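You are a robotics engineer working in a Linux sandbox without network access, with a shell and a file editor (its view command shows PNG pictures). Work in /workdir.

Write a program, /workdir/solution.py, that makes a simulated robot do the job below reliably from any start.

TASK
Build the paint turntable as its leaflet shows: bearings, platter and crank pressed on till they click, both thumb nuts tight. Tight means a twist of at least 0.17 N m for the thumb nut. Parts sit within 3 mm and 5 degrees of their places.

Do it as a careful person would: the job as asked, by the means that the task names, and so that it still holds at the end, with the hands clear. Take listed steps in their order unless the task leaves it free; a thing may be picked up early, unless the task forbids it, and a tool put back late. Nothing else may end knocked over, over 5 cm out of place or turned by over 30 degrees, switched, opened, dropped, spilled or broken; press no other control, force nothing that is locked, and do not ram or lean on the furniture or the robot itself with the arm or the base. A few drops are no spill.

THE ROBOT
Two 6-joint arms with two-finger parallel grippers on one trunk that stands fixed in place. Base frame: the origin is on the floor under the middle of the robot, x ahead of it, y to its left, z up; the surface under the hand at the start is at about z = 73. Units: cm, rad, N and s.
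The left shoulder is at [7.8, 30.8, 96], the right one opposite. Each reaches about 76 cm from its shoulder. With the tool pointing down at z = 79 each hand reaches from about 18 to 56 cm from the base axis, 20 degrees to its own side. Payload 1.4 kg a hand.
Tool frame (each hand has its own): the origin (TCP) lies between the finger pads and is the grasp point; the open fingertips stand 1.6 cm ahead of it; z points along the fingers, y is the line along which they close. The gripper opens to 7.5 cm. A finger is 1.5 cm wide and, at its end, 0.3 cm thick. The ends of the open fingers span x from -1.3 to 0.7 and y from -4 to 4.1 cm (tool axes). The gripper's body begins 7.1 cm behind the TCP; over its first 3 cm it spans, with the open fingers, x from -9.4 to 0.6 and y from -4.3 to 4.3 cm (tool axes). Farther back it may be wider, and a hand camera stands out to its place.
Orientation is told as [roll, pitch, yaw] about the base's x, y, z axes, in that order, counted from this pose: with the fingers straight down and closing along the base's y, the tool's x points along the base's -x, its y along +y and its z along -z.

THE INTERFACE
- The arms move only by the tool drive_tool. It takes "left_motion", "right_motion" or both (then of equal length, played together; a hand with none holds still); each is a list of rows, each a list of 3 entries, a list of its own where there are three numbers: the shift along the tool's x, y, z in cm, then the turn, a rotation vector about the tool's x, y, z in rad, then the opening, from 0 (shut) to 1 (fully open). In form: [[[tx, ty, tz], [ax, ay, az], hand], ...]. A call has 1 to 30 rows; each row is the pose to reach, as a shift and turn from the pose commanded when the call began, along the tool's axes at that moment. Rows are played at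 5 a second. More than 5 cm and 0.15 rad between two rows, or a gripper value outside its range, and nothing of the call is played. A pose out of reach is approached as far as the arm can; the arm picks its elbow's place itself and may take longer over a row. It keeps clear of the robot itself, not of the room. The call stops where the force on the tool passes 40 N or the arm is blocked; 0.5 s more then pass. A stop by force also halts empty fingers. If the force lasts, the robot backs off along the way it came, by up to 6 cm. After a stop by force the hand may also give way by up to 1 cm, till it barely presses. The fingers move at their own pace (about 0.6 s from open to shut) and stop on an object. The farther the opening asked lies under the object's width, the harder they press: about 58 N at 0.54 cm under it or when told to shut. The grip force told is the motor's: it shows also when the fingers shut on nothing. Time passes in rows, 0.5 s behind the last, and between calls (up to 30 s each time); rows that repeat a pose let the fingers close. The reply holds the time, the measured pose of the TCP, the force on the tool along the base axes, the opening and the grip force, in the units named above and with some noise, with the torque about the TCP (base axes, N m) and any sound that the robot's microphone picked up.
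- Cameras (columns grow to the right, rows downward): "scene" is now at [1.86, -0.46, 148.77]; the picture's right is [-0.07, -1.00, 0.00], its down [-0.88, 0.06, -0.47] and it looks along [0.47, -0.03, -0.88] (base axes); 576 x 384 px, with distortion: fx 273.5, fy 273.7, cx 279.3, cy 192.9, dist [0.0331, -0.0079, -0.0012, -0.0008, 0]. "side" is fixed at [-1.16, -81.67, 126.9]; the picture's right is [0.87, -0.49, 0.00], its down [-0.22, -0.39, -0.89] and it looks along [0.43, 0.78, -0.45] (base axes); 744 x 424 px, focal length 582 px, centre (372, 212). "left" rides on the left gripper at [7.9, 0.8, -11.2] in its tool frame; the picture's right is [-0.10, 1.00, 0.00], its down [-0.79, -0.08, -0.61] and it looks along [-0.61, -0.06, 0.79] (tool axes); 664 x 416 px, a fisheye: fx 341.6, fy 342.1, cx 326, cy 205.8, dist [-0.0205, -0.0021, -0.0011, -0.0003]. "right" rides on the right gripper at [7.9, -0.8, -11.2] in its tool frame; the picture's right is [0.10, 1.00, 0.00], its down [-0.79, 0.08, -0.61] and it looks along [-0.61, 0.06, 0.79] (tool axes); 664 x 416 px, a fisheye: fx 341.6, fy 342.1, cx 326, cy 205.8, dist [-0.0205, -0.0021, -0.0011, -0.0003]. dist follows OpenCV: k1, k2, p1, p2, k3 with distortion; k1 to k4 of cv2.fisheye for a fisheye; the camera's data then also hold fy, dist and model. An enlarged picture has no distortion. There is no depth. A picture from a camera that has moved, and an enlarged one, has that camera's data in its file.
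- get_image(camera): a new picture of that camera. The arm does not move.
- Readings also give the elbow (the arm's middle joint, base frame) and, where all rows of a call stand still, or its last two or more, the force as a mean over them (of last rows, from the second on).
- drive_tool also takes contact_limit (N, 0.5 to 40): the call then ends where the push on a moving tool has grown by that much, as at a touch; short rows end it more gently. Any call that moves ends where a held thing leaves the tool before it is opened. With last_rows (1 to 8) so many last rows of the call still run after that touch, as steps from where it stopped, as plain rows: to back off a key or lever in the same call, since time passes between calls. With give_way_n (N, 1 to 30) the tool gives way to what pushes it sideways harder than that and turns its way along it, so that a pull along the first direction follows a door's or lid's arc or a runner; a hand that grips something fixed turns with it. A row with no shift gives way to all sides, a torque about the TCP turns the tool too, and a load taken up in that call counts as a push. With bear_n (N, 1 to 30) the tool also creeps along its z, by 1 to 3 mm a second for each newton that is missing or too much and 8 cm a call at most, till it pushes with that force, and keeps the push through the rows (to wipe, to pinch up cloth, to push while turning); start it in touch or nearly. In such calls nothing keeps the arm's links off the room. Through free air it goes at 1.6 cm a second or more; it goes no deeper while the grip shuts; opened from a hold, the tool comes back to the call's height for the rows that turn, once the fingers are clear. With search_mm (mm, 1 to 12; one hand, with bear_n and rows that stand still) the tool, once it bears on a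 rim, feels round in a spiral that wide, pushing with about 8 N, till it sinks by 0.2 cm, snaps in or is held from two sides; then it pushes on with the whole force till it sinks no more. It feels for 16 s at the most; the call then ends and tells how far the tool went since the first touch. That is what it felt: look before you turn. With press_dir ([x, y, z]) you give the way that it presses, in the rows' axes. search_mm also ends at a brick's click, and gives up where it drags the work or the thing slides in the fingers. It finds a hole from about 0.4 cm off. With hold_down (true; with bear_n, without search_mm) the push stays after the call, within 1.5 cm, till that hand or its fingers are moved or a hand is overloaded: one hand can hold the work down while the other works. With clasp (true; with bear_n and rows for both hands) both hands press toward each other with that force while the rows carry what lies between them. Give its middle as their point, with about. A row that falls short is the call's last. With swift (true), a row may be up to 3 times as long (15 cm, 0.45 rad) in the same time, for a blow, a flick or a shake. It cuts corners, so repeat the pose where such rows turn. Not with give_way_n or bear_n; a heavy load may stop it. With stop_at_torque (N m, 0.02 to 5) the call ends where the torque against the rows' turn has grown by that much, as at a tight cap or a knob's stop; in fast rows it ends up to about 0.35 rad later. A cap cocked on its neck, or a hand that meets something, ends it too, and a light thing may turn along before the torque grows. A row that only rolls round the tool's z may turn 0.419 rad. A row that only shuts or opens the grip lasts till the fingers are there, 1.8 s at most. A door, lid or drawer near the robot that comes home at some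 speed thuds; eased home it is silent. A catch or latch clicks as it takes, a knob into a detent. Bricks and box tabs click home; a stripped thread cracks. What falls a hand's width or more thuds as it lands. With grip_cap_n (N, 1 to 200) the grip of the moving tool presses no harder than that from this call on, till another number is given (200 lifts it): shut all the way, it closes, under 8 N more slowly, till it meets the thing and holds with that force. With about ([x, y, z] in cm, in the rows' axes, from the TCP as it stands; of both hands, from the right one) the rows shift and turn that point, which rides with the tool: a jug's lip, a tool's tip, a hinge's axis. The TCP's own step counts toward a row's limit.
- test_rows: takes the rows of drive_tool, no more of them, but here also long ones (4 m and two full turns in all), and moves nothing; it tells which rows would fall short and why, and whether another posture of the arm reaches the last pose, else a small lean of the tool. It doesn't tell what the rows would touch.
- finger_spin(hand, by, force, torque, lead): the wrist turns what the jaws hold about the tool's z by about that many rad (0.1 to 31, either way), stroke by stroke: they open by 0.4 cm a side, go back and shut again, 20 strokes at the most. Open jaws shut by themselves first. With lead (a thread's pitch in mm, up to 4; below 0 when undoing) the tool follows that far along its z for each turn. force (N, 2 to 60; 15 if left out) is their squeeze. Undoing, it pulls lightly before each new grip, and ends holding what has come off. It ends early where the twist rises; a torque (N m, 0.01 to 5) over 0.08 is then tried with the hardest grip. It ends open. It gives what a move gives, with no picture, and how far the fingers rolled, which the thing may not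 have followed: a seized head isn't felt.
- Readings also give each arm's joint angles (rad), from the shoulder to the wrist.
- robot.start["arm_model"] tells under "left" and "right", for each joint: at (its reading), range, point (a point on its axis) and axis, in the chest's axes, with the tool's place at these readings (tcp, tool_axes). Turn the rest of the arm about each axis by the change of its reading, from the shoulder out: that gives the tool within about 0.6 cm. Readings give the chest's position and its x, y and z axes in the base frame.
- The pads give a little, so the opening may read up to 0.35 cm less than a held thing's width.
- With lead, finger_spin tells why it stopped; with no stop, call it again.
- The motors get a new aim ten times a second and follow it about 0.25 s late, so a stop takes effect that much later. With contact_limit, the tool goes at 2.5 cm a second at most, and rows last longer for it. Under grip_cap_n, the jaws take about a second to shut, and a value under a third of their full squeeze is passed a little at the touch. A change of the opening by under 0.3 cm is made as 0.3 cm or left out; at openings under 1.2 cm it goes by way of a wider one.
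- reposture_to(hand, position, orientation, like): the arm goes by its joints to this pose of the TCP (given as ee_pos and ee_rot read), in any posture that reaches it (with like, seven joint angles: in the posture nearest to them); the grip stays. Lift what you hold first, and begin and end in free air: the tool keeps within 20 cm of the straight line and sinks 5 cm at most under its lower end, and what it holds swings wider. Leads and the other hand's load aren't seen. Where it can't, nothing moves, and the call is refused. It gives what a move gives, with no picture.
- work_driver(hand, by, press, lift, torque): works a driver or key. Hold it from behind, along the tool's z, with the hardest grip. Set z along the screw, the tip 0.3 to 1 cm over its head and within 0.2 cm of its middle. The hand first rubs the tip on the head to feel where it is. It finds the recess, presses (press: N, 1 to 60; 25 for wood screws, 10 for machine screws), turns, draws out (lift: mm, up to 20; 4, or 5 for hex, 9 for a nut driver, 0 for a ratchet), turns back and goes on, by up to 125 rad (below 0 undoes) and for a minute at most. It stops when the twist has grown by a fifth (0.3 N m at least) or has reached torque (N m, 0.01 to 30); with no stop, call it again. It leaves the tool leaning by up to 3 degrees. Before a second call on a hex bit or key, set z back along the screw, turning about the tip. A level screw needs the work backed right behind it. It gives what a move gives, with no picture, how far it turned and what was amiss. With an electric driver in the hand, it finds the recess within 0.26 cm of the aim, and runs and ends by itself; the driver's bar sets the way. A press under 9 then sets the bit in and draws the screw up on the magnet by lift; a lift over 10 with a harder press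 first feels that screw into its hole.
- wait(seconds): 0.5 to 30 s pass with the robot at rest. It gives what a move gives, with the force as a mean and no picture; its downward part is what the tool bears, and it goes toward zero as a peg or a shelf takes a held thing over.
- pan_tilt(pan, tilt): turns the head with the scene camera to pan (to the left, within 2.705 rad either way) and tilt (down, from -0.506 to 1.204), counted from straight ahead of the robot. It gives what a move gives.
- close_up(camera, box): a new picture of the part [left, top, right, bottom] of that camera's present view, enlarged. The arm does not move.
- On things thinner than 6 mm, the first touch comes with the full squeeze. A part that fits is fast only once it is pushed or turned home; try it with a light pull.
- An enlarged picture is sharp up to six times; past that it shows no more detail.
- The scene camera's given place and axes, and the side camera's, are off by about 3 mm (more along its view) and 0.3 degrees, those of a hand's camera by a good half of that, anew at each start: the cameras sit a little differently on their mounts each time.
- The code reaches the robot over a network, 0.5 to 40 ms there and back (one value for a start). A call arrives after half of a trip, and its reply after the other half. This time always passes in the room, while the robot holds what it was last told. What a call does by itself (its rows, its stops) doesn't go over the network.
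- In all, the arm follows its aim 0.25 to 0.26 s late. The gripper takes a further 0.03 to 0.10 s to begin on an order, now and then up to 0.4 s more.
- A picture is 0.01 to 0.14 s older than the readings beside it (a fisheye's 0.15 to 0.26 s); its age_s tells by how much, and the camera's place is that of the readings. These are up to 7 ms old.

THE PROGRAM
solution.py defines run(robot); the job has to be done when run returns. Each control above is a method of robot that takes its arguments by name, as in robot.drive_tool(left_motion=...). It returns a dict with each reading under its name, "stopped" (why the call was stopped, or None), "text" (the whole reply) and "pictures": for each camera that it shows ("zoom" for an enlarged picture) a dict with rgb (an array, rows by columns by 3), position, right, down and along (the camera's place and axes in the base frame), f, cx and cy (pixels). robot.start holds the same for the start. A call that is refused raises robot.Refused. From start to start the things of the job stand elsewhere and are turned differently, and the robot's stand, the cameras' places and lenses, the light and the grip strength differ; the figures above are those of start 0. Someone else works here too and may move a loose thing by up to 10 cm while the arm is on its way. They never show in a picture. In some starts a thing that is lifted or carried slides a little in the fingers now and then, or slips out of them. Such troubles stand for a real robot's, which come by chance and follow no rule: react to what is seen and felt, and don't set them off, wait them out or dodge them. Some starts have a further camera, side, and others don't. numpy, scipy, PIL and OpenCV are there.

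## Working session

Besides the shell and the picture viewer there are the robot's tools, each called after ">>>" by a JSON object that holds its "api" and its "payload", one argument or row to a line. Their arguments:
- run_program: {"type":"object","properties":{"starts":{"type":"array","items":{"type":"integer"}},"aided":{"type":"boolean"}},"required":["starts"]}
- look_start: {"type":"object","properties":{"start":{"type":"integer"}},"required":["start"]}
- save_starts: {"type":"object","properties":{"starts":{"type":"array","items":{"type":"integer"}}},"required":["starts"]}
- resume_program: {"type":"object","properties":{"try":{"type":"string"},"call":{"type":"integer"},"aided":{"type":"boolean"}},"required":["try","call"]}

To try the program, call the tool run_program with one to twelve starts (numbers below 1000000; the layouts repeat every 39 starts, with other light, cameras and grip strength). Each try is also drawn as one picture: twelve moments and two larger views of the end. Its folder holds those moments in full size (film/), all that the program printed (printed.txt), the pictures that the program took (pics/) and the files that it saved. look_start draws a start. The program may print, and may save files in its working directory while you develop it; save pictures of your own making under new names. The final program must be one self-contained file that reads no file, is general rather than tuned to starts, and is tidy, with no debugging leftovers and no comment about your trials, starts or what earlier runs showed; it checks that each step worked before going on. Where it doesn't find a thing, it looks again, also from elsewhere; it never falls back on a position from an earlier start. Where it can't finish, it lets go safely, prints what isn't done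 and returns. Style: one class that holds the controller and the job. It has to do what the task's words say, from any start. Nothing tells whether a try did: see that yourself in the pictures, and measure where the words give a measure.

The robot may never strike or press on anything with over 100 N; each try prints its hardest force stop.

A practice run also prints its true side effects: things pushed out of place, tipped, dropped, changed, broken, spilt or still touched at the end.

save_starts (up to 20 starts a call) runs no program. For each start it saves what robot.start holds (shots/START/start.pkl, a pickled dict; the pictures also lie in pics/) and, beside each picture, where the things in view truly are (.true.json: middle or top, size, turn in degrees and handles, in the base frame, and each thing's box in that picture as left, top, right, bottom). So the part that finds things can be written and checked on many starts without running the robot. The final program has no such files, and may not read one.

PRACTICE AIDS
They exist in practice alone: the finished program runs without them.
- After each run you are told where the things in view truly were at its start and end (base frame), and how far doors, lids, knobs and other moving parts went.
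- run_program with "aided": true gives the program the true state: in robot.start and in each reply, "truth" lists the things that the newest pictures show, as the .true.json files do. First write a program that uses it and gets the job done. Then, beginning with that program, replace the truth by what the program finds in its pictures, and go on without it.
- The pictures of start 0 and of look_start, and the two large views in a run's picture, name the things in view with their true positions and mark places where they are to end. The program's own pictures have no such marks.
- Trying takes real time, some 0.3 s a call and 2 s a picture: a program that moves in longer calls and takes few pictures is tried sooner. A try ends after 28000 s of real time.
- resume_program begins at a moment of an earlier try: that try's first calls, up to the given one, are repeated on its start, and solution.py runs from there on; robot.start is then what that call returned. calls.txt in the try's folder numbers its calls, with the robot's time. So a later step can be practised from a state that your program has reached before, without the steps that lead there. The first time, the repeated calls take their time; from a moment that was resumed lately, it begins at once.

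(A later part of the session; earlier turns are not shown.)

```bash
cd /workdir && cat src/35_survey.py src/40_planning.py
```

```text
# ---------------------------------------------------------------- finding the kit on the table

CELL, GRID_ORIGIN, GRID_SHAPE = 0.25, np.array([5.0, -75.0]), (340, 520)
GRID = np.dstack(np.meshgrid(*map(np.arange, GRID_SHAPE), indexing='ij')) * CELL + GRID_ORIGIN


def disc(radius):
    return cv2.getStructuringElement(cv2.MORPH_ELLIPSE, (2 * round(radius) + 1,) * 2)


def morphed(mask, operation, radius):
    """A grid mask eroded, dilated, opened or closed by a radius in cm."""
    return cv2.morphologyEx(mask.astype(np.uint8), operation, disc(radius / CELL)) > 0


def areas_over(mask, area):
    """The connected areas of a grid mask that are larger than area, with their holes filled."""
    loops = cv2.findContours(mask.astype(np.uint8), cv2.RETR_EXTERNAL, cv2.CHAIN_APPROX_SIMPLE)[0]
    large = [loop for loop in loops if cv2.contourArea(loop) * CELL ** 2 > area]
    return cv2.drawContours(np.zeros(GRID_SHAPE, np.uint8), large, -1, 1, -1) > 0


def from_above(view, image, height):
    """An image as it would appear on the grid if all that it shows lay so high above the table; 0 outside it."""
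    points = apply(inv(view.camera), np.dstack([GRID, np.full(GRID_SHAPE, TABLE + height)]))
    return cv2.remap(image, pixels(view, points).astype(np.float32), None, cv2.INTER_LINEAR)


def against_table(view):
    """How much more yellow, red and dark than the table each pixel is."""
    tones = tone_of(view.image, np.array([YELLOW, RED, DARK]).T)
    above = from_above(view, tones, 0)
    near = (np.abs(GRID - [50, -15]) < [18, 25]).all(2) & above.any(2)
    return tones - np.median(above[near], axis=0)


def coloured(tones, kind):
    return ((tones > kind.colour[:, 0]) & (tones < kind.colour[:, 1])).all(-1)


def spots(view, tones, kind, allowed, count):
    """The places that stand out most in a part's colour and size, each with the heading of its length."""
    length, width, height = kind.spot
    leading = np.abs(kind.colour.mean(1)).argmax()
    strength = from_above(view, np.sqrt(np.abs(tones[..., leading])) * coloured(tones, kind), height)
    span = np.arange(-int(length / CELL * 0.5 + 6), int(length / CELL * 0.5 + 6) + 1) * CELL
    x, y = np.meshgrid(span, span, indexing='ij')
    headings, responses = np.arange(0, np.pi, 4 * DEG if length > width else np.pi), []
    for angle in headings:
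        along, across = x * np.cos(angle) + y * np.sin(angle), y * np.cos(angle) - x * np.sin(angle)
        beyond = np.maximum(np.abs(along) - length / 2, np.abs(across) - width / 2) if length > width \
            else np.hypot(x, y) - width / 2
        inner, outer = beyond < 0, (beyond > 0.2) & (beyond < 1.2)
        responses.append(cv2.filter2D(strength, -1, inner / inner.sum() - outer / outer.sum()))
    response, found = np.max(responses, 0) * allowed, []
    while len(found) < count and response.max() > 0.06:
        cell = np.unravel_index(response.argmax(), GRID_SHAPE)
        found.append((np.r_[GRID[cell], TABLE + height], headings[np.argmax([each[cell] for each in responses])]))
        response[norm(GRID - GRID[cell], axis=2) < max(0.6 * length, 2)] = 0
    return found


def attitudes(kind, length):
    """Ways in which a part may rest, in groups from likely to unlikely."""
    def around(count, tip, rolls=(0,)):
        return [spin(2 * np.pi * k / count) @ pose(turn=(tip * DEG, 0, 0)) @ spin(roll)
                for k in range(count) for roll in rolls]

    if kind in (BASE, COVER):
        return [[spin(length), spin(length + np.pi)]]
    if kind is CRANK:
        return [around(24, 90, (-0.12, np.pi + 0.12)) + around(24, 0), around(24, 180) + around(24, 135, (np.pi / 2,))]
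    if kind in GEARS:
        rolls = (0, kind.period / 2)
        return [around(1, 0, np.arange(3) * kind.period / 3) + around(10, 24, rolls),
                around(16, 113, rolls) + around(16, 135, rolls) + around(16, 60, rolls)]
    return [around(1, 0), around(1, 180) + around(12, 90) + around(8, 25)]


def resting(view, kind, turn, point):
    """The pose with this turn that stands on the table and has its middle in line with point."""
    floor = TABLE + 1.2 * (kind is COVER)
    corners = apply(turn, kind.corners - kind.middle)
    middle = ray_to_level(view, pixels(view, apply(inv(view.camera), point)), floor - corners[:, 2].min())
    return pose(middle) @ turn @ pose(-kind.middle)


def sighting(view, tones, kind, point, length, blockers):
    """The best fit of a part near a point. Its score counts both the outline and the colour inside it."""
    best = None
    for turns in attitudes(kind, length):
        guesses = [resting(view, kind, turn, point) for turn in turns]
        tip = 0.08 if kind in GEARS + [CRANK] else 0.02
        match = fit(view, guesses, kind.patches, 1.2, [0.8, 0.8, 0.8, tip, tip, 0.1], blockers)
        inside = paint(view, match.place, kind.patches[0].pieces)[0]
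        if kind is BEARING:
            inside &= 1 - paint(view, match.place, kind.patches[1].pieces)[0]
        for place, pieces in blockers:
            inside &= 1 - paint(view, place, pieces)[0]
        match.score *= min(1, coloured(tones[inside > 0], kind).sum() / (0.7 * inside.sum() + 20))
        if best is None or match.score > best.score + 0.05:
            best = match
        if best.score > 0.42 or best.score < 0.2 and kind not in GEARS:
            break
    best.place = resting(view, kind, pose(turn=twist(best.place)[3:]), apply(best.place, kind.middle))
    return best


def find_kit(view, tones, wanted, known):
    """Fits for as many of the wanted parts as can be seen, given the (pose, pieces) of those already known."""
    pale = morphed(from_above(view, tones[..., 0], 0) < -0.15, cv2.MORPH_OPEN, 0.5)
    allowed = morphed(~areas_over(pale, 400), cv2.MORPH_DILATE, 1.5) & (np.abs(GRID - [46, -5]) < [31, 55]).all(2)
    found, known = [], list(known)
    for kind in wanted:
        hidden = np.zeros(tones.shape[:2], np.uint8)
        for place, pieces in known:
            paint(view, place, pieces, hidden)
        best = None
        for point, length in spots(view, tones * (1 - cv2.dilate(hidden, disc(2))[..., None]), kind, allowed, 6):
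            match = sighting(view, tones, kind, point, length, known)
            if match.score > (best.score if best else kind.least):
                best = match
            if best and best.score > kind.least + 0.08:
                break
        if best:
            found.append(SimpleNamespace(kind=kind, place=best.place, score=best.score))
            known.append((best.place, kind.pieces))
    return found


def clutter_map(view, tones, known):
    """The height of all else on the table, as far as one view bounds it, and where the table is bare."""
    yellow, red, dark = np.moveaxis(cv2.GaussianBlur(tones, (0, 0), 1.5), 2, 0)
    parts = np.zeros(tones.shape[:2], np.uint8)
    for place, pieces in known:
        paint(view, place, pieces, parts)
    others = cv2.dilate(parts, disc(7)) == 0
    tall = ((yellow < -0.16) | (red > 0.3)) & others
    odd = tall | ((yellow + 2 * red > 0.24) | (dark > 0.7)) & others

    def at(mask, height):
        return from_above(view, mask.astype(np.float32), height) > 0.4

    bare = areas_over(at(~odd, 0), 1000) & at(~odd, 0)
    depth = np.cumsum(bare, 0) * CELL
    standing = depth > 3
    for height in (0, 1.5):
        solid = morphed(morphed(at(odd, height) & (depth > 3), cv2.MORPH_OPEN, 0.25), cv2.MORPH_CLOSE, 0.75)
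        solid |= at(~others, height) & morphed(solid, cv2.MORPH_CLOSE, 3.5)
        standing &= areas_over(solid, 5)
    heights = 1.7 * standing.astype(np.float32)
    for height in range(3, 11):
        standing &= at(tall, height)
        heights[standing] = height + 0.2
    wall = morphed(areas_over(at(tall, 0), 200) & (depth > 20), cv2.MORPH_OPEN, 2)
    heights[np.cumsum(wall, 0) > 0] = 30
    return heights, bare


# ---------------------------------------------------------------- room for the hand

MARGINS = np.array([0, 0.25, 0.5, 0.75, 1.0, 1.5, 2.0, 3.0])
HOVER = 5.5
TIPS = np.array([[x, y, 1.6] for x in (-0.55, 0.62) for y in (-0.5, 0.5)])


def raised(heights, things):
    """A height map with the (pose, pieces) of things added."""
    heights = heights.copy()
    for place, pieces in things:
        for piece in pieces:
            corners = apply(place, piece)
            cells = cv2.convexHull(np.round((corners[:, 1::-1] - GRID_ORIGIN[::-1]) / CELL * 16).astype(np.int32))
            mask = cv2.fillConvexPoly(np.zeros(GRID_SHAPE, np.uint8), cells, 1, cv2.LINE_8, 4) > 0
            heights[mask] = np.maximum(heights[mask], corners[:, 2].max() - TABLE)
    return heights


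def widened(heights):
    """A height map grown by each of the margins; the bare table does not count."""
    heights = np.where(heights > 0, heights, -9).astype(np.float32)
    return np.dstack([cv2.dilate(heights, disc(margin / CELL)) for margin in MARGINS])


def gaps(obstacles, tools, points):
    """For each tool pose, the distance of each of the hand's points from the obstacles, and its height."""
    points = np.einsum('nij,pj->npi', tools[:, :3, :3], points).astype(np.float32) + tools[:, None, :3, 3]
    heights = points[..., 2] - TABLE
    cells = np.clip(np.round((points[..., :2] - GRID_ORIGIN) / CELL).astype(int), 0, np.array(GRID_SHAPE) - 1)
    near = heights < obstacles[cells[..., 0], cells[..., 1], -1] + MARGINS[-1]
    above = np.maximum(heights[near][:, None] - obstacles[cells[near][:, 0], cells[near][:, 1]], 0)
    distances = np.full(heights.shape, MARGINS[-1])
    distances[near] = np.minimum(np.hypot(above, MARGINS).min(1), MARGINS[-1])
    return distances, heights


def off_table(tools, width):
    """Tool poses raised as far as needed to keep the fingertips off the table."""
    tools = np.array(tools).reshape(-1, 4, 4)
    lowest = (tools[:, 2, :3] @ (TIPS * [1, width, 1]).T).min(1) + tools[:, 2, 3]
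    tools[:, 2, 3] += np.maximum(TABLE + 0.22 - lowest, 0)
    return tools


def rate(arm, tools, opening, obstacles):
    """The cost of each tool pose (infinite if the arm can't take it and rise from it) and its joint angles."""
    costs, angles = np.full(len(tools), np.inf), np.zeros((len(tools), 6))
    wrists = tools[:, :3, 3] - 24 * tools[:, :3, 2] - 4.4 * tools[:, :3, 0]
    chosen = np.flatnonzero((tools[:, 2, 2] < -0.3) & (norm(wrists[:, :2] - arm.points[0, :2], axis=1) < 58))
    if len(chosen):
        angles[chosen], room = solve_joints(arm, tools[chosen], offset=arm.offset)
        chosen, room = chosen[room > 0.05], room[room > 0.05]
    if len(chosen):
        room = np.minimum(room, solve_joints(arm, pose(HOVER * UP) @ tools[chosen], angles[chosen], arm.offset)[1] + 0.03)
        points = hand_points(opening)
        distances, heights = gaps(obstacles, tools[chosen], points)
        distances = np.where(points[:, 2] < 0.6, np.minimum(distances, np.maximum(heights, 0)), distances)
        costs[chosen] = (0.5 * np.exp(-distances / 0.22).sum(1) + 6 * np.exp(-distances.min(1) / 0.3)
                         + 40 * (distances.min(1) < 0.1) + 2 * np.exp(-room / 0.08) + np.where(room > 0.05, 0, np.inf))
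    return costs, angles


def grip_pose(kind, place, heading, tilt):
    """The tool's pose in a part's frame, with the pads on the part and the fingertips no lower than it allows."""
    drop = max((TIPS - PAD) @ [np.sin(tilt), 0, np.cos(tilt)])
    return tool_pose((place, 0, kind.hold.floor + drop), heading, tilt) @ pose(-PAD)


def grips(kind, tilts):
    """All grips of a part as poses in its frame, with their places and tilts."""
    headings = kind.hold.headings or np.arange(24) * 15 * DEG
    choices = np.array([(place, heading, tilt) for place in kind.hold.places for heading in headings for tilt in tilts])
    return np.array([grip_pose(kind, *choice) for choice in choices]), choices


TILTS = np.array([-25, -16, -8, 0, 8, 16, 24, 32, 40, 46]) * DEG


def squared(kind, grip):
    """A part's pose in the tool's frame once the closing pads have centred it and turned it flat against them."""
    if kind.hold.headings:
        across = grip[:3, np.abs(grip[1, :2]).argmax()]
        across = across * np.sign(across[1])
    else:
        across = np.array([0, 1, 0]) - grip[1, 2] * grip[:3, 2]
    pivot = apply(grip, [kind.hold.places[0], 0, kind.hold.floor + 0.45])
    return pose(pivot * [1, 0, 1], np.cross(across / norm(across), [0, 1, 0])) @ pose(-pivot) @ grip
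```

```bash
cd /workdir && cat src/50_control.py
```

```text
class Setback(Exception):
    """A step did not work and may be tried again."""


class Builder:
    """Controls both arms and carries out the job."""

    def __init__(self, robot):
        self.robot = robot
        self.arms = [make_arm(name, robot.start) for name in ('right', 'left')]
        self.take_readings(robot.start)
        self.lenses = robot.start['pictures']
        for arm in self.arms:
            arm.mount = inv(self.tool_of(arm)) @ camera_of(self.lenses[arm.name])
        self.base, self.parts, self.clutter, self.bare = None, [], None, None

    # ------------------------------------------------------------ moving

    def take_readings(self, reply):
        self.reply = reply
        for arm in self.arms:
            turn = Rotation.from_euler('xyz', reply[arm.name + '_ee_rot']) * Rotation.from_rotvec((0, np.pi, 0))
            tool = pose(reply[arm.name + '_ee_pos'], turn.as_rotvec())
            arm.read = solve_joints(arm, tool, np.array(reply[arm.name + '_joint angles'])[JOINTS])[0][0]
            arm.width = reply[arm.name + '_grip_width']

    def tool_of(self, arm):
        """Where the tool truly is, by the readings and the calibration."""
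        return forward(arm, arm.read + arm.offset)[0]

    def speeds_of(self, arm, point):
        """How a point that rides with the tool shifts and turns with each joint."""
        tool, jacobian = forward(arm, arm.read + arm.offset)
        jacobian[:3] += np.cross(jacobian[3:], point - tool[:3, 3], axis=0)
        return jacobian

    def play(self, arm, aims, opening=None, **options):
        """Commands the joint angles of each row in turn."""
        if opening is not None:
            arm.opening = float(np.clip(opening, 0, 7.5))
        for first in range(0, len(aims), 30):
            chunk = np.array(aims[first:first + 30])
            steps = [twist(step) for step in inv(forward(arm, arm.aim)[0]) @ forward(arm, chunk)[0]]
            rows = [[step[:3].tolist(), step[3:].tolist(), arm.opening / 7.5] for step in steps]
            self.take_readings(self.robot.drive_tool(**{arm.name + '_motion': rows}, **options))
            if self.reply['stopped'] or 'out of reach' in self.reply['text']:
                arm.aim = arm.read.copy()
                raise Setback(f"the {arm.name} arm stopped: {self.reply['stopped'] or 'out of reach'}")
            arm.aim = chunk[-1]

    def paced(self, arm, aims, speed):
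        """Rows from the present aim through these aims, easing in and out, with the tool no faster than speed."""
        aims = np.array([arm.aim, *aims])
        tools = forward(arm, aims)[0]
        shifts = norm(np.diff(tools[:, :3, 3], axis=0), axis=1)
        turns = Rotation.from_matrix(tools[1:, :3, :3] @ tools[:-1, :3, :3].transpose(0, 2, 1)).magnitude()
        cost = np.max([shifts / (0.2 * speed), turns / 0.125, np.abs(np.diff(aims, axis=0)).max(1) / 0.2], 0)
        cost = np.r_[0, np.cumsum(cost + 1e-9)]
        count = int(cost[-1] + 1) + (cost[-1] > 1.5)
        steps = np.minimum(1, np.minimum(np.arange(1, count + 1), np.arange(count, 0, -1)) / 2)
        marks = np.cumsum(steps) / steps.sum() * cost[-1]
        return list(np.array([np.interp(marks, cost, joint) for joint in aims.T]).T)

    def follow(self, arm, path, speed, opening=None, free=True):
        """Takes the joints along a path, aiming ahead by what friction and sag hold back; in free air it learns these."""
        way = np.sign(np.gradient(path, axis=0)) * (np.ptp(path, axis=0) > 0.15 * DEG)
        aims = path + arm.sag + way * arm.friction
        self.play(arm, self.paced(arm, aims, speed) + [aims[-1]], opening)
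        if free:
            miss = np.clip(path[-1] - arm.read, -DEG, DEG) * (np.abs(path[-1] - path[len(path) // 2]) > 0.5 * DEG)
            arm.sag += 0.4 * miss
            arm.friction += 0.12 * miss * way[-1]

    def path_through(self, arm, tools):
        path, room = solve_joints(arm, tools, arm.read, arm.offset)
        if room[1:].min() < -0.03:
            raise Setback(f'a pose lies beyond the {arm.name} arm')
        return path

    def glide(self, arm, tool, speed=8.0, opening=None, free=True):
        """Moves the tool along a straight line."""
        self.follow(arm, self.path_through(arm, between(self.tool_of(arm), tool, 7)), speed, opening, free)

    def rise(self, arm, height=HOVER, speed=10.0):
        self.glide(arm, lifted(self.tool_of(arm), height), speed, free=False)

    def relax(self, arm, opening=None, rows=1):
        """Aims at where the arm is, so that it presses on nothing."""
        self.play(arm, self.paced(arm, [arm.read + arm.sag], 12) + [arm.read + arm.sag] * rows, opening)

    def obstacles(self, without=()):
        things = [(part.place, part.kind.bulk) for part in [self.base, *self.parts]
                  if part and not any(part is other for other in [*without, *(arm.held for arm in self.arms)])]
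        return widened(raised(self.clutter, things + [(np.eye(4), STAND)]))

    def travel(self, arm, goal, opening=None):
        """Goes by the joints to a pose, arching over what stands in between; the other arm makes room first."""
        for other in self.arms:
            if other is not arm and np.abs(other.read - PARK).max() > 0.1 and goal is not PARK:
                self.travel(other, PARK)
        shares = np.linspace(0, 1, 31)[:, None]
        path = straight = arm.read + shares * (goal - arm.read)
        if self.clutter is not None:
            points, obstacles, best = hand_points(max(arm.width, opening or 0)), self.obstacles(), -np.inf
            if arm.held:
                points = np.vstack([points, apply(arm.grip, skin(arm.held.kind.bulk, 1.0))])
            for lift, fold in ((0, 0), (0.06, 0), (0.12, 0.03), (0.2, 0.05), (0.2, 0.2), (0.32, 0.1), (0.45, 0.3)):
                arch = straight + np.sin(np.pi * shares) ** 0.6 * [0, -lift, fold, 0, 0, 0]
                distances, heights = gaps(obstacles, forward(arm, arch + arm.offset)[0], points)
                room = np.minimum(distances, heights - 1).min(1)
                spare = (room - np.minimum(2.5, np.minimum(room[0] + 8 * shares, room[-1] + 8 - 8 * shares)[:, 0]))[1:-1].min()
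                if spare > best + 0.05:
                    path, best = arch, spare
                if spare > -0.1:
                    break
        self.follow(arm, path, 20, opening)

    def nudge(self, arm, point, target, turn=None, tolerance=0.025):
        """Brings a point of the tool over a target by short pulses of the wrist, which its friction turns into fine steps.

        Over means on the arc along which the shoulder alone lowers it. turn is a wanted turn about the vertical.
        """
        first, joints = self.tool_of(arm), [3, 4] if turn is None else [3, 4, 5]
        wanted = before = None
        for _ in range(8):
            tool = self.tool_of(arm)
            now = apply(tool, point)
            speeds = self.speeds_of(arm, now)
            onto_level = np.c_[np.eye(2), -speeds[:2, 1] / speeds[2, 1]]
            error, effect = onto_level @ (target - now), onto_level @ speeds[:3, joints]
            if turn is not None:
                error = np.r_[error, 5 * (turn - twist(tool @ inv(first))[5])]
                effect = np.vstack([effect, 5 * speeds[5, joints]])
            if wanted is not None:
                gone = np.linalg.solve(effect, before - error)
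                arm.breakaway[joints] += np.clip(np.sign(wanted) * (wanted - gone), -0.15 * DEG, 0.15 * DEG) * (wanted != 0)
                arm.breakaway = np.clip(arm.breakaway, arm.friction, arm.friction + 1.2 * DEG)
            if norm(error) < tolerance:
                return
            wanted, before = np.linalg.solve(effect, error), error
            wanted *= np.abs(wanted) * norm(effect, axis=0) > 0.4 * tolerance
            pulse, centre = np.zeros(6), arm.read + arm.sag
            pulse[joints] = np.sign(wanted) * (arm.breakaway[joints] + np.minimum(np.abs(wanted) / 0.45, 2.2 * DEG))
            lead_in = self.paced(arm, [centre], 12) if np.abs(arm.aim - centre)[:3].max() > 0.4 * DEG else []
            self.play(arm, lead_in + [centre + pulse, centre + np.pad(wanted, (3, 3 - len(joints)))])

    def pushing(self, arm, point, force):
        """The aim with which the arm, staying where it is, pushes down at a point with this force."""
        deflection = -force * self.speeds_of(arm, point)[2] / STIFFNESS
        return arm.read + arm.sag + deflection + np.clip(deflection, -arm.friction, arm.friction)

    def lower(self, arm, depth, force=0.0):
        """Lowers the tool by the shoulder alone, which leaves the wrist as it was set."""
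        speeds = self.speeds_of(arm, self.tool_of(arm)[:3, 3])[2, 1]
        aim = arm.read + arm.sag
        aim[1] += np.sign(-speeds) * arm.friction[1] - depth / speeds - force * speeds / STIFFNESS[1]
        self.play(arm, self.paced(arm, [aim], 3) + [aim])

    # ------------------------------------------------------------ looking

    def look(self, arm, point, radius):
        """An enlarged picture from the hand's camera of what lies within radius of a point."""
        lens, camera = self.lenses[arm.name], self.tool_of(arm) @ arm.mount
        ray = apply(inv(camera), point)
        middle = [lens['cx'], lens['cy']] + lens['f'] * np.arctan2(norm(ray[:2]), ray[2]) * ray[:2] / norm(ray[:2])
        size = np.array(lens['rgb'].shape[1::-1])
        half = int(np.clip(lens['f'] * np.arctan2(radius, norm(ray)), 56, 195))
        middle = np.clip(middle, half, size - half).astype(int)
        reply = self.robot.close_up(camera=arm.name, box=[int(edge) for edge in (*(middle - half), *(middle + half))])
        return make_view(reply['pictures']['zoom'], camera)

    def in_the_way(self, arm, view, part):
        """The fingers, and the other parts that stand between the camera and a part."""
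        middle, camera = apply(part.place, part.kind.middle), view.camera[:3, 3]
        nearer = [other for other in self.parts if other is not part and other.seat is None and other is not arm.held
                  and (apply(other.place, other.kind.middle) - middle) @ (camera - middle) > 0
                  and norm(other.place[:3, 3] - middle) < 8]
        return [(self.tool_of(arm), fingers(arm.width))] + [(other.place, other.kind.bulk) for other in nearer]

    def assembly(self):
        """The patches of the base with what is fitted to it."""
        fitted = [part for part in self.parts if part.seat is not None]
        patches = [patch(each.pieces, each.tone, each.behind + [apply(part.seat, piece) for part in fitted
                                                                for piece in part.kind.bulk]) for each in BASE.patches]
        above = [apply(part.seat, piece) for part in fitted if part.kind is not BEARING for piece in part.kind.bulk]
        for part in fitted:
            if part.kind is BEARING:
                patches += [patch([apply(part.seat, each.pieces[0])], each.tone, POSTS + above) for each in BEARING.patches[:2]]
        return patches

    def set_base(self, place):
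        self.base.place = level(place)
        self.base.place[2, 3] = TABLE + 1.4
        for part in self.parts:
            if part.seat is not None:
                part.place = self.base.place @ part.seat

    def scene_view(self, pan, tilt):
        """A sharp picture of the table from the head, with both arms out of the way."""
        for arm in self.arms:
            if np.abs(arm.read - PARK).max() > 0.1:
                self.travel(arm, PARK)
        self.take_readings(self.robot.pan_tilt(pan=pan, tilt=tilt))
        x, y = int(self.lenses['scene']['cx']), int(self.lenses['scene']['cy'])
        boxes = [[x + left, y + top, x + left + 150, y + top + 100] for top in (-97, -3) for left in (-210, -75, 60)]
        return mosaic([self.robot.close_up(camera='scene', box=box)['pictures']['zoom'] for box in boxes])

    def survey(self, pan=-0.12, tilt=1.04):
        """Finds the base, the loose parts and the clutter anew."""
        view = self.scene_view(pan, tilt)
        tones, wanted = against_table(view), list(KIT)
        self.parts = [part for part in self.parts if part.seat is not None or any(part is arm.held for arm in self.arms)]
        for part in self.parts:
            wanted.pop([kind is part.kind for kind in wanted].index(True))
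        if self.base:
            wanted.pop(0)
        known = [(part.place, part.kind.bulk) for part in [self.base, *self.parts] if part]
        for part in find_kit(view, tones, wanted, known):
            known.append((part.place, part.kind.bulk))
            part.seat = None
            if part.kind is BASE:
                self.base = part
                self.set_base(part.place)
            else:
                self.parts.append(part)
        self.clutter, self.bare = clutter_map(view, tones, known)

    def calibrate(self, arm):
        """Finds the camera's seat from the fingers, and the joints' offsets from several views of the base."""
        centre, obstacles, seen = self.base.place[:3, 3], self.obstacles(), []
        bearing = np.arctan2(*(centre - arm.points[0])[1::-1])
        ray, prior = np.array([-np.sin(0.35), 0, np.cos(0.35)]), self.base.place
        for swing, tip in ((0, 0), (-0.8, 0.15), (0, 0.55), (0.8, 0.15)):
            choices = np.array([(distance, tilt, share) for distance in (25, 29, 34, 40, 48)
                                for tilt in np.arange(6) * 0.15 for share in (1, 0.6, 0.3)])
            tools = np.array([tool_pose(centre, bearing + swing * share, tilt) @ pose(-arm.mount[:3, 3] - distance * ray)
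                              for distance, tilt, share in choices])
            angles, room = solve_joints(arm, tools, offset=arm.offset)
            distances, heights = gaps(obstacles, tools, hand_points(7.5))
            costs = choices[:, 0] / 10 + 2 * np.abs(choices[:, 1] - tip) - 2 * choices[:, 2]
            costs[(room < 0.1) | (heights.min(1) < 8.5) | (distances.min(1) < 3)] = np.inf
            if np.isinf(costs.min()):
                continue
            self.travel(arm, angles[costs.argmin()], 7.5)
            tool = self.tool_of(arm)
            if not seen:
                match = fit(self.look(arm, tool[:3, 3], 5.5), [tool], [patch(fingers(arm.width), DARK)], 0.6,
                            [0.2, 0.2, 0.2, 0.003, 0.003, 0.003])
                if match.score > 0.35:
                    arm.mount = inv(match.place) @ tool @ arm.mount
            view = self.look(arm, centre, 14)
            turns = (0,) if seen else (0, -0.05, 0.05, -0.1, 0.1)
            match = fit(view, [self.base.place @ spin(turn) for turn in turns], self.assembly(), 4,
                        [2, 2, 2, 0.06, 0.06, 0.06], [(tool, fingers(arm.width))])
            if match.score > 0.3:
                seen.append((arm.read.copy(), inv(tool) @ match.place))
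                arm.offset, place = joint_offsets(arm, seen, prior)
                self.set_base(place)
        if len(seen) < 2:
            raise Setback(f'the {arm.name} camera does not find the base')
        arm.calibrated = True
```

```bash
cd /workdir && cat src/60_handling.py dev/wrap.py dev/x1.py dev/x2.py dev/load.py sub.py
```

```text
    # ------------------------------------------------------------ choosing grips

    def opening_for(self, kind):
        return min(kind.hold.width + 1.8, 7.5)

    def pick_options(self, part, arm, tilts):
        """The grips of a part where it lies: poses in the world, choices, costs and joint angles."""
        kind = part.kind
        holds, choices = grips(kind, tilts)
        opening = self.opening_for(kind)
        tools = off_table((part.place if kind.hold.headings else swung(part.place)) @ holds, opening)
        costs, angles = rate(arm, tools, opening, self.obstacles([part]))
        return SimpleNamespace(tools=tools, holds=holds, choices=choices, costs=costs + np.abs(choices[:, 0]) * (kind is COVER),
                               angles=angles)

    def place_costs(self, part, arm, goal, pick, obstacles):
        """For each grip, the cost of the best way to hold the part at its goal."""
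        kind = part.kind
        width = kind.hold.width + 1
        if kind is COVER:
            return rate(arm, lifted(goal, 0.3) @ pick.holds, width, obstacles)[0]
        tilts = np.unique(pick.choices[:, 2])
        holds = np.array([spin(turn) @ grip_pose(kind, kind.hold.places[0], (kind.hold.headings or [0])[0], tilt)
                          for tilt in tilts for turn in np.arange(24) * 15 * DEG])
        costs = rate(arm, lifted(goal, 0.3) @ holds, width, obstacles)[0].reshape(len(tilts), -1).min(1)
        return costs[np.searchsorted(tilts, pick.choices[:, 2])]

    def plan(self, part, goal, arms):
        """The cheapest arm and grip that take a part straight to its goal."""
        best, obstacles = None, self.obstacles([part])
        for arm in arms:
            pick = self.pick_options(part, arm, TILTS)
            if np.isfinite(pick.costs.min()):
                costs = pick.costs + self.place_costs(part, arm, goal, pick, obstacles) + (pick.choices[:, 2] / 0.3) ** 2
                costs += 0.3 * norm(pick.angles - arm.read, axis=1) + 2 * (not arm.calibrated)
                k = costs.argmin()
                if best is None or costs[k] < best.cost:
                    best = SimpleNamespace(arm=arm, cost=costs[k], tool=pick.tools[k], choice=pick.choices[k])
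        return best

    # ------------------------------------------------------------ picking up

    def see_part(self, arm, part, reach):
        """Measures a loose part with the hand's camera. Returns whether it is there."""
        kind = part.kind
        middle = apply(part.place, kind.middle)
        view = self.look(arm, middle, norm(np.ptp(kind.corners, axis=0)) / 2 + reach)
        guesses = [part.place]
        if kind in GEARS and reach > 1:
            guesses += [part.place @ spin(kind.period * share) for share in (1 / 3, 2 / 3)]
        tip = 0.1 if kind in GEARS + [CRANK] or lean(part.place) > 0.1 else 0.02
        spread = [0.7, 0.7, 0.5 if kind in GEARS + [CRANK] else 0.2, tip, tip, 0.1]
        match = fit(view, guesses, kind.patches, reach, spread, self.in_the_way(arm, view, part))
        if match.score > 0.3:
            part.place = match.place
        return match.score > 0.3

    def see_grip(self, arm, view, reach, spread):
        """Measures how the held part sits in the hand."""
        tool = self.tool_of(arm)
        match = fit(view, [tool @ arm.grip], arm.held.kind.patches, reach, spread, [(tool, fingers(arm.width))])
        if match.score > 0.25:
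            arm.grip = inv(tool) @ match.place
        return match.score > 0.25

    def check_hold(self, arm):
        if abs(arm.width - arm.held.kind.hold.width) > 0.45:
            raise Setback(f'the {arm.held.kind.name} is not in the fingers')

    def pick(self, arm, part, tool):
        """Takes a part with the tool at this pose, corrected by what the hand's camera shows on the way."""
        kind, opening = part.kind, self.opening_for(part.kind)
        frame = (lambda: part.place) if kind.hold.headings else (lambda: swung(part.place))
        hold = inv(frame()) @ tool
        self.travel(arm, solve_joints(arm, lifted(tool, HOVER), offset=arm.offset)[0][0], opening)
        for reach, height in ((2.5, 1.6), (0.6, 0)):
            if not self.see_part(arm, part, reach):
                raise Setback(f'the {kind.name} is not where it was')
            tool = off_table(frame() @ hold, opening)[0]
            if norm((tool - self.tool_of(arm))[:2, 3]) > 0.5:
                self.glide(arm, pose((*(tool - self.tool_of(arm))[:2, 3], 0)) @ self.tool_of(arm))
            self.glide(arm, lifted(tool, height), 5)
        miss = apply(tool, PAD) - apply(self.tool_of(arm), PAD)
        if norm(miss[:2]) > 0.12 or miss[2] < -0.1:
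            self.nudge(arm, PAD, apply(tool, PAD) + max(-miss[2], 0) * 0 * UP, tolerance=0.08)
            miss = apply(tool, PAD) - apply(self.tool_of(arm), PAD)
            if miss[2] < -0.1:
                self.lower(arm, -miss[2])
        self.relax(arm, 0, 3)
        arm.held, arm.grip = part, inv(self.tool_of(arm)) @ part.place
        self.check_hold(arm)
        arm.grip = squared(kind, arm.grip)
        self.rise(arm)
        self.check_hold(arm)
        middle = apply(self.tool_of(arm) @ arm.grip, kind.middle)
        view = self.look(arm, middle, norm(np.ptp(kind.corners, axis=0)) / 2 + 0.4)
        if not self.see_grip(arm, view, 0.8, [0.3, 0.3, 0.3, 0.08, 0.08, 0.08]):
            raise Setback(f'the {kind.name} is not seen in the hand')

    def let_go(self, arm, spare=1.0):
        self.relax(arm)
        self.relax(arm, arm.width + spare, 2)
        part, arm.held = arm.held, None
        part.place = self.tool_of(arm) @ arm.grip

    # ------------------------------------------------------------ putting in place

    def see_base(self, arm, view, guess, reach, spread):
        tool = self.tool_of(arm)
        blockers = [(tool, fingers(arm.width))] + ([(tool @ arm.grip, arm.held.kind.bulk)] if arm.held else [])
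        match = fit(view, [guess], self.assembly(), reach, spread, blockers)
        if match.score < 0.25:
            raise Setback('the base is not where it was')
        self.set_base(match.place)
        return match.place

    def look_at_work(self, arm):
        return self.look(arm, apply(self.tool_of(arm), PAD + [1.5, 0, 1]), 7.5)

    def carry_to(self, arm, seat, entry):
        """Brings the held part over its seat, turned as suits the arm best."""
        kind = arm.held.kind
        turns = [0] if kind is COVER else np.arange(36) * 10 * DEG
        tools = np.array([self.base.place @ seat @ spin(turn) @ inv(arm.grip) for turn in turns])
        costs, angles = rate(arm, pose(0.3 * UP) @ tools, kind.hold.width + 1, self.obstacles())
        over = pose((entry + 2 - seat[2, 3]) * UP) @ tools
        costs[solve_joints(arm, over, angles, arm.offset)[1] < 0.03] = np.inf
        k = np.argmin(costs + 0.2 * norm(angles - arm.read, axis=1))
        if np.isinf(costs[k]):
            raise Setback(f'the {kind.name} does not reach its place in this grip')
        self.travel(arm, solve_joints(arm, over[k], angles[k], arm.offset)[0][0])

    def line_up(self, arm, seat, entry):
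        """Sets the held part just over the mouth of its seat, by the camera. Returns the base's pose as seen there."""
        kind, base, gap = arm.held.kind, self.base.place, 0.4
        for attempt in range(7):
            self.check_hold(arm)
            view = self.look_at_work(arm)
            if not self.see_grip(arm, view, 0.6, [0.05, 0.05, 0.05, 0.01, 0.01, 0.02]):
                raise Setback(f'the {kind.name} is not seen in the hand')
            base = self.see_base(arm, view, base, *((1.5, [0.5, 0.5, 0.3, 0.01, 0.01, 0.02]) if attempt == 0
                                                    else (0.4, [0.1, 0.1, 0.06, 0.005, 0.005, 0.005])))
            now = self.tool_of(arm) @ arm.grip
            local = inv(base) @ now
            mouth = base @ pose((seat[0, 3], 0, entry)) @ spin(0 if kind is COVER else heading(local))
            arc = self.speeds_of(arm, now[:3, 3])[:3, 1]
            arc /= arc[2]
            above = now[2, 3] - mouth[2, 3]
            miss = norm(mouth[:3, 3] + above * arc - now[:3, 3])
            turn = -heading(local) if kind is COVER else None
            if not 0.12 < above < 0.7 or miss > 0.45 or lean(local) > (0.02 if kind is COVER else 0.04):
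                self.glide(arm, pose(gap * arc) @ mouth @ inv(arm.grip), 4)
                now = self.tool_of(arm) @ arm.grip
                turn = wrap(heading(mouth) - heading(now)) if kind is COVER else None
            elif miss + 5 * abs(turn or 0) < 0.04 + 0.006 * attempt:
                break
            self.nudge(arm, arm.grip[:3, 3], mouth[:3, 3], turn)
        return base

    def height_in(self, arm, base):
        """How high the held part's foot is over the base's top."""
        return (inv(base) @ self.tool_of(arm) @ arm.grip)[2, 3]


# ======================= dev wrapper =======================
import pickle, os, sys, time, traceback, functools
np.set_printoptions(precision=2, suppress=True, linewidth=200)
_LOG = open('log.txt', 'w'); _S = SimpleNamespace(calls=0, clock=0, depth=0, b=None, pic=0, view=None, truth=None)
def log(*a): print(f'[{_S.calls:4d} {_S.clock:6.1f}] ' + ' ' * _S.depth + ' '.join(str(x) for x in a), file=_LOG, flush=True)
class _Robot:
    def __init__(s, r): s.r = r; s.start = r.start; s.Refused = r.Refused
    def __getattr__(s, n):
        f = getattr(s.r, n)
        def g(**k):
            _S.calls += 1; rep = f(**k); _S.clock = rep.get('clock', _S.clock)
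            if rep.get('truth'): _S.truth = rep['truth']
            if n != 'close_up':
                extra = [l for l in rep['text'].split('\n') if l.strip() and not l.startswith(('left_', 'right_', 'clock', 'chest', 'head', 'right joints allow', 'left joints allow'))]
                if rep.get('stopped') or extra or n not in ('drive_tool',): log('  >', n, rep.get('stopped'), ' / '.join(extra)[:400])
            return rep
        return g
def _gam(im): return (255 * (np.clip(im, 0, 255) / 255) ** .8).astype(np.uint8)
_fit = fit
def fit(view, guesses, patches, reach, spread, blockers=()):
    m = _fit(view, guesses, patches, reach, spread, blockers)
    if hasattr(view, 'n'):
        d = twist(inv(guesses[0]) @ m.place)
        log(f'fit pic{view.n} score {m.score:.2f} n {m.count} d(mm) {d[:3]*10} (deg) {d[3:]/DEG} at {m.place[:3,3]} lean {lean(m.place)/DEG:.1f}')
        mask = np.zeros(view.image.shape[:2], np.uint8)
        for pl, pc in blockers: paint(view, pl, pc, mask)
        for p in pixels(view, outline(view, m.place, patches, mask)[0]):
            cv2.circle(view.drawn, tuple(np.round(p * 16).astype(int)), 10, (255, 0, 255), -1, cv2.LINE_AA, 4)
        cv2.imwrite(f'v{view.n:03d}.jpg', view.drawn[..., ::-1])
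        view.fits.append(dict(guesses=guesses, reach=reach, spread=spread, blockers=blockers, patches=patches, place=m.place, score=m.score))
        pickle.dump(dict(jpg=view.jpg, camera=view.camera, f=view.f, centre=view.centre, fits=view.fits), open(f'v{view.n:03d}.pkl', 'wb'))
    return m
_look = Builder.look
def _look2(self, arm, point, radius):
    raw = {}; cu = self.robot.close_up
    class R:
        def close_up(s, **k): r = cu(**k); raw['p'] = r['pictures']['zoom']; return r
    keep = self.robot; self.robot = R()
    try: v = _look(self, arm, point, radius)
    finally: self.robot = keep
    v.n = _S.calls; v.drawn = _gam(v.image); v.fits = []; v.jpg = cv2.imencode('.jpg', raw['p']['rgb'], [1, 97])[1]
    cv2.imwrite(f'v{v.n:03d}.jpg', v.drawn[..., ::-1])
    return v
Builder.look = _look2
def _short(x):
    if isinstance(x, SimpleNamespace): return getattr(x, 'name', None) or getattr(getattr(x, 'kind', None), 'name', None) or ('%s c%.1f %s' % (x.arm.name, x.cost, x.choice * [1, 57.3, 57.3]) if hasattr(x, 'choice') else 'ns')
    if isinstance(x, np.ndarray): return str(x[:3, 3]) if x.shape == (4, 4) else str(x) if x.size < 8 else 'arr'
    if isinstance(x, (list, tuple)): return '[' + ','.join(_short(y) for y in x[:3]) + ']'
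    return f'{x:.2f}' if isinstance(x, float) else str(x)[:30]
def _trace(name):
    f = getattr(Builder, name)
    def g(self, *a, **k):
        head = name + '(' + ', '.join(_short(x) for x in a) + ')'; leaf = name in LEAF; c0 = _S.calls
        if not leaf: log(head)
        _S.depth += 1
        try: r = f(self, *a, **k)
        except Exception as e:
            log('!!', name, type(e).__name__, e) if not getattr(e, 'told', 0) else None; e.told = 1; raise
        finally: _S.depth -= 1
        tail = ''
        if a and hasattr(a[0], 'read'):
            arm = a[0]; t = self.tool_of(arm)
            tail = f"tcp {t[:3,3]} w {arm.width} F {self.reply[arm.name+'_wrist_force']}"
            if name == 'glide': e = twist(inv(a[1]) @ t); tail += f' err(mm) {(t-a[1])[:3,3]*10} deg {e[3:]/DEG}'
            if name == 'nudge': tail += f' pulses {_S.calls-c0} d(mm) {(apply(t,a[1])-a[2])*10} brk {arm.breakaway[3:]/DEG}'
            if name == 'travel': tail += f' q {arm.read/DEG} miss {(arm.read-a[1])/DEG}'
            if name == 'calibrate': tail = f'offset {arm.offset/DEG} mount {arm.mount[:3,3]} base {self.base.place[:3,3]} fr {arm.friction/DEG} sag {arm.sag/DEG}'
            if arm.held and self.base and name in ('lower', 'line_up', 'sink', 'nudge'):
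                base = r if name == 'line_up' else getattr(_S, 'base', self.base.place); _S.base = base
                l = inv(base) @ t @ arm.grip; tail += f' part {l[:3,3]} lean {lean(l)/DEG:.1f} hd {heading(l)/DEG:.1f}'
        if leaf or name in TAIL: log(head if leaf else '=' + name, '' if r is None else '-> ' + _short(r), tail)
        return r
    setattr(Builder, name, g)
LEAF = {'glide', 'nudge', 'travel', 'lower', 'plan', 'relax'}
TAIL = {'calibrate', 'line_up', 'sink', 'press', 'pick'}
QUIET = {'take_readings', 'tool_of', 'speeds_of', 'play', 'paced', 'follow', 'path_through', 'obstacles', 'pushing', 'look', 'in_the_way', 'assembly', 'set_base', 'opening_for', 'pick_options', 'place_costs', 'check_hold', 'look_at_work', 'height_in', 'see_grip', 'see_base', 'see_part', 'rise', 'scene_view', 'loose', 'heard'}
for _n in list(vars(Builder)):
    if not _n.startswith('_') and _n not in QUIET and callable(getattr(Builder, _n)): _trace(_n)
_KINDS = {k.name: k for k in KIT}
class _P(pickle.Pickler):
    def persistent_id(s, o): return o.name if any(o is k for k in KIT) else None
class _U(pickle.Unpickler):
    def persistent_load(s, n): return _KINDS[n]
def checkpoint(b):
    d = {k: v for k, v in vars(b).items() if k != 'robot'}
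    d['lenses'] = {n: dict(p, rgb=np.zeros(p['rgb'].shape[:2] + (0,), np.uint8)) for n, p in d['lenses'].items()}
    _P(open(f'ck{_S.calls:04d}.pkl', 'wb')).dump(d); log('CHECKPOINT', _S.calls)
def restore(robot, path):
    b = Builder.__new__(Builder); vars(b).update(_U(open(path, 'rb')).load()); b.robot = _Robot(robot); _S.calls = int(path[-8:-4]); return b
def run(robot):
    b = Builder(_Robot(robot)); b.survey()
    log([(p.kind.name, p.place[:3, 3]) for p in b.parts])
    part = [p for p in b.parts if p.kind is BEARING][0]; seat = pose((POCKETS[0], 0, -0.4))
    plan = b.plan(part, b.base.place @ seat, b.arms); arm = plan.arm
    b.calibrate(arm); checkpoint(b)
    plan = b.plan(part, b.base.place @ seat, [arm])
    b.pick(arm, part, plan.tool); checkpoint(b)
    b.carry_to(arm, seat, 0); base = b.line_up(arm, seat, 0); checkpoint(b)
    b.lower(arm, b.height_in(arm, base) + 0.15, 2)
    v = b.look_at_work(arm); b.see_grip(arm, v, 0.6, [0.05, 0.05, 0.05, 0.01, 0.01, 0.02]); base = b.see_base(arm, v, base, 0.4, [0.1, 0.1, 0.06, 0.005, 0.005, 0.005])
    log(twist(inv(base) @ b.tool_of(arm) @ arm.grip)); checkpoint(b)
    print(open('log.txt').read()[-100:])
import re
def run(robot):
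    b = Builder(robot); arm=b.arms[0]; b.travel(b.arms[1],PARK)
    T0=forward(arm,arm.aim)[0]; names=['finger']*2*len(FINGER_SKIN); P=hand_points(7.5)
    for z in (75,81,88):
      for yaw in (0,45,75,90,110):
        o=f'z{z} yaw{yaw}:'
        for tilt in (-20,0,16,32):
            A=tool_pose((34,-8,z),yaw*DEG,tilt*DEG); B=tool_pose((12,-8,z),yaw*DEG,tilt*DEG)
            rows=[[t[:3].tolist(),t[3:].tolist(),1.0] for t in [twist(inv(T0)@X) for X in (A,B)]]
            try: t=robot.test_rows(right_motion=rows)['text']
            except robot.Refused as e: t=str(e)
            if (z,yaw,tilt)==(75,0,0): print(t[:600])
            m=re.search(r"row 2: ([^;]*); short by ([\d.]+)",t)
            if m and 'body' in m[1] and 'row 1' not in t:
                x=12+float(m[2]); p=apply(tool_pose((x,-8,z),yaw*DEG,tilt*DEG),P); d=np.hypot(np.maximum(p[:,0]-15.2,0),np.maximum(p[:,2]-89.3,0))+np.minimum(np.maximum(p[:,0]-15.2,p[:,2]-89.3),0); k=d.argmin()
                o+=f' | t{tilt} x{x:.1f} gap {d[k]:.1f} at {P[k].round().astype(int).tolist()}'
            else: o+=f' | t{tilt} '+(m[1][:25] if m else '-')
        print(o)
import glob,pickle,time,sys,os
for _f in sorted(glob.glob('/workdir/src/*.py')): exec(compile(open(_f).read(),_f,'exec')) if os.path.basename(_f)<'50' else None
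exec(compile(''.join(open(_f).read() for _f in sorted(glob.glob('/workdir/src/[5-9]*.py'))),'cls','exec'))
sys.path.insert(0,'/workdir')
from summ2 import things_of
np.set_printoptions(precision=2,suppress=True,linewidth=170)
def dec(p):
    p=dict(p); p['rgb']=cv2.imdecode(p['png'],1); return p
def rec_of(s): return pickle.load(open(sorted(glob.glob(f'/workdir/runs/01[5-9]_start{s}/rec.pkl'))[-1],'rb'))
def gam(im): return (255*(np.clip(im,0,255)/255)**.8).astype(np.uint8)
def dots(im,u,col=(255,0,255),r=10):
    for p in u:
        if np.abs(p).max()<5000: cv2.circle(im,tuple(np.round(p*16).astype(int)),r,col,-1,cv2.LINE_AA,4)
    return im
def crop(view,place,patches,size=360,hidden=None,text='',grow=1.3):
    u=pixels(view,outline(view,place,patches)[0])
    if len(u)==0: u=np.array([[0,0],view.image.shape[1::-1]])
    c=(u.min(0)+u.max(0))/2; s=(u.max(0)-u.min(0)).max()*grow+10; sc=size/s
    M=np.array([[sc,0,size/2-c[0]*sc],[0,sc,size/2-c[1]*sc]])
    im=cv2.warpAffine(gam(view.image),M,(size,size),flags=cv2.INTER_CUBIC)
    u=pixels(view,outline(view,place,patches,hidden)[0]); dots(im,u*sc+M[:,2],r=8)
    for i,t in enumerate(text.split('\n')): cv2.putText(im,t,(3,13+14*i),0,.42,(0,0,0),3);cv2.putText(im,t,(3,13+14*i),0,.42,(255,255,0),1)
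    return im
def sheet(ims,n,out='/workdir/pics/m.png'):
    ims=list(ims); H=max(i.shape[0] for i in ims);W=max(i.shape[1] for i in ims)
    ims=[np.pad(i,((0,H-i.shape[0]),(0,W-i.shape[1]),(0,0))) for i in ims]
    while len(ims)%n: ims.append(ims[0]*0)
    cv2.imwrite(out,np.vstack([np.hstack(ims[i:i+n]) for i in range(0,len(ims),n)])[...,::-1])
def sub(p,a,b):
    import glob
    p=glob.glob(f'/workdir/src/{p}*')[0] if p[0].isdigit() else '/workdir/'+p
    s=open(p).read(); assert a in s,(p,a); open(p,'w').write(s.replace(a,b))
def cut(p,a,b,new):
    """replace from marker a up to (not including) marker b"""
    import glob
    p=glob.glob(f'/workdir/src/{p}*')[0] if p[0].isdigit() else '/workdir/'+p
    s=open(p).read(); i=s.index(a); j=s.index(b,i+1) if b else len(s); open(p,'w').write(s[:i]+new+s[j:])
```

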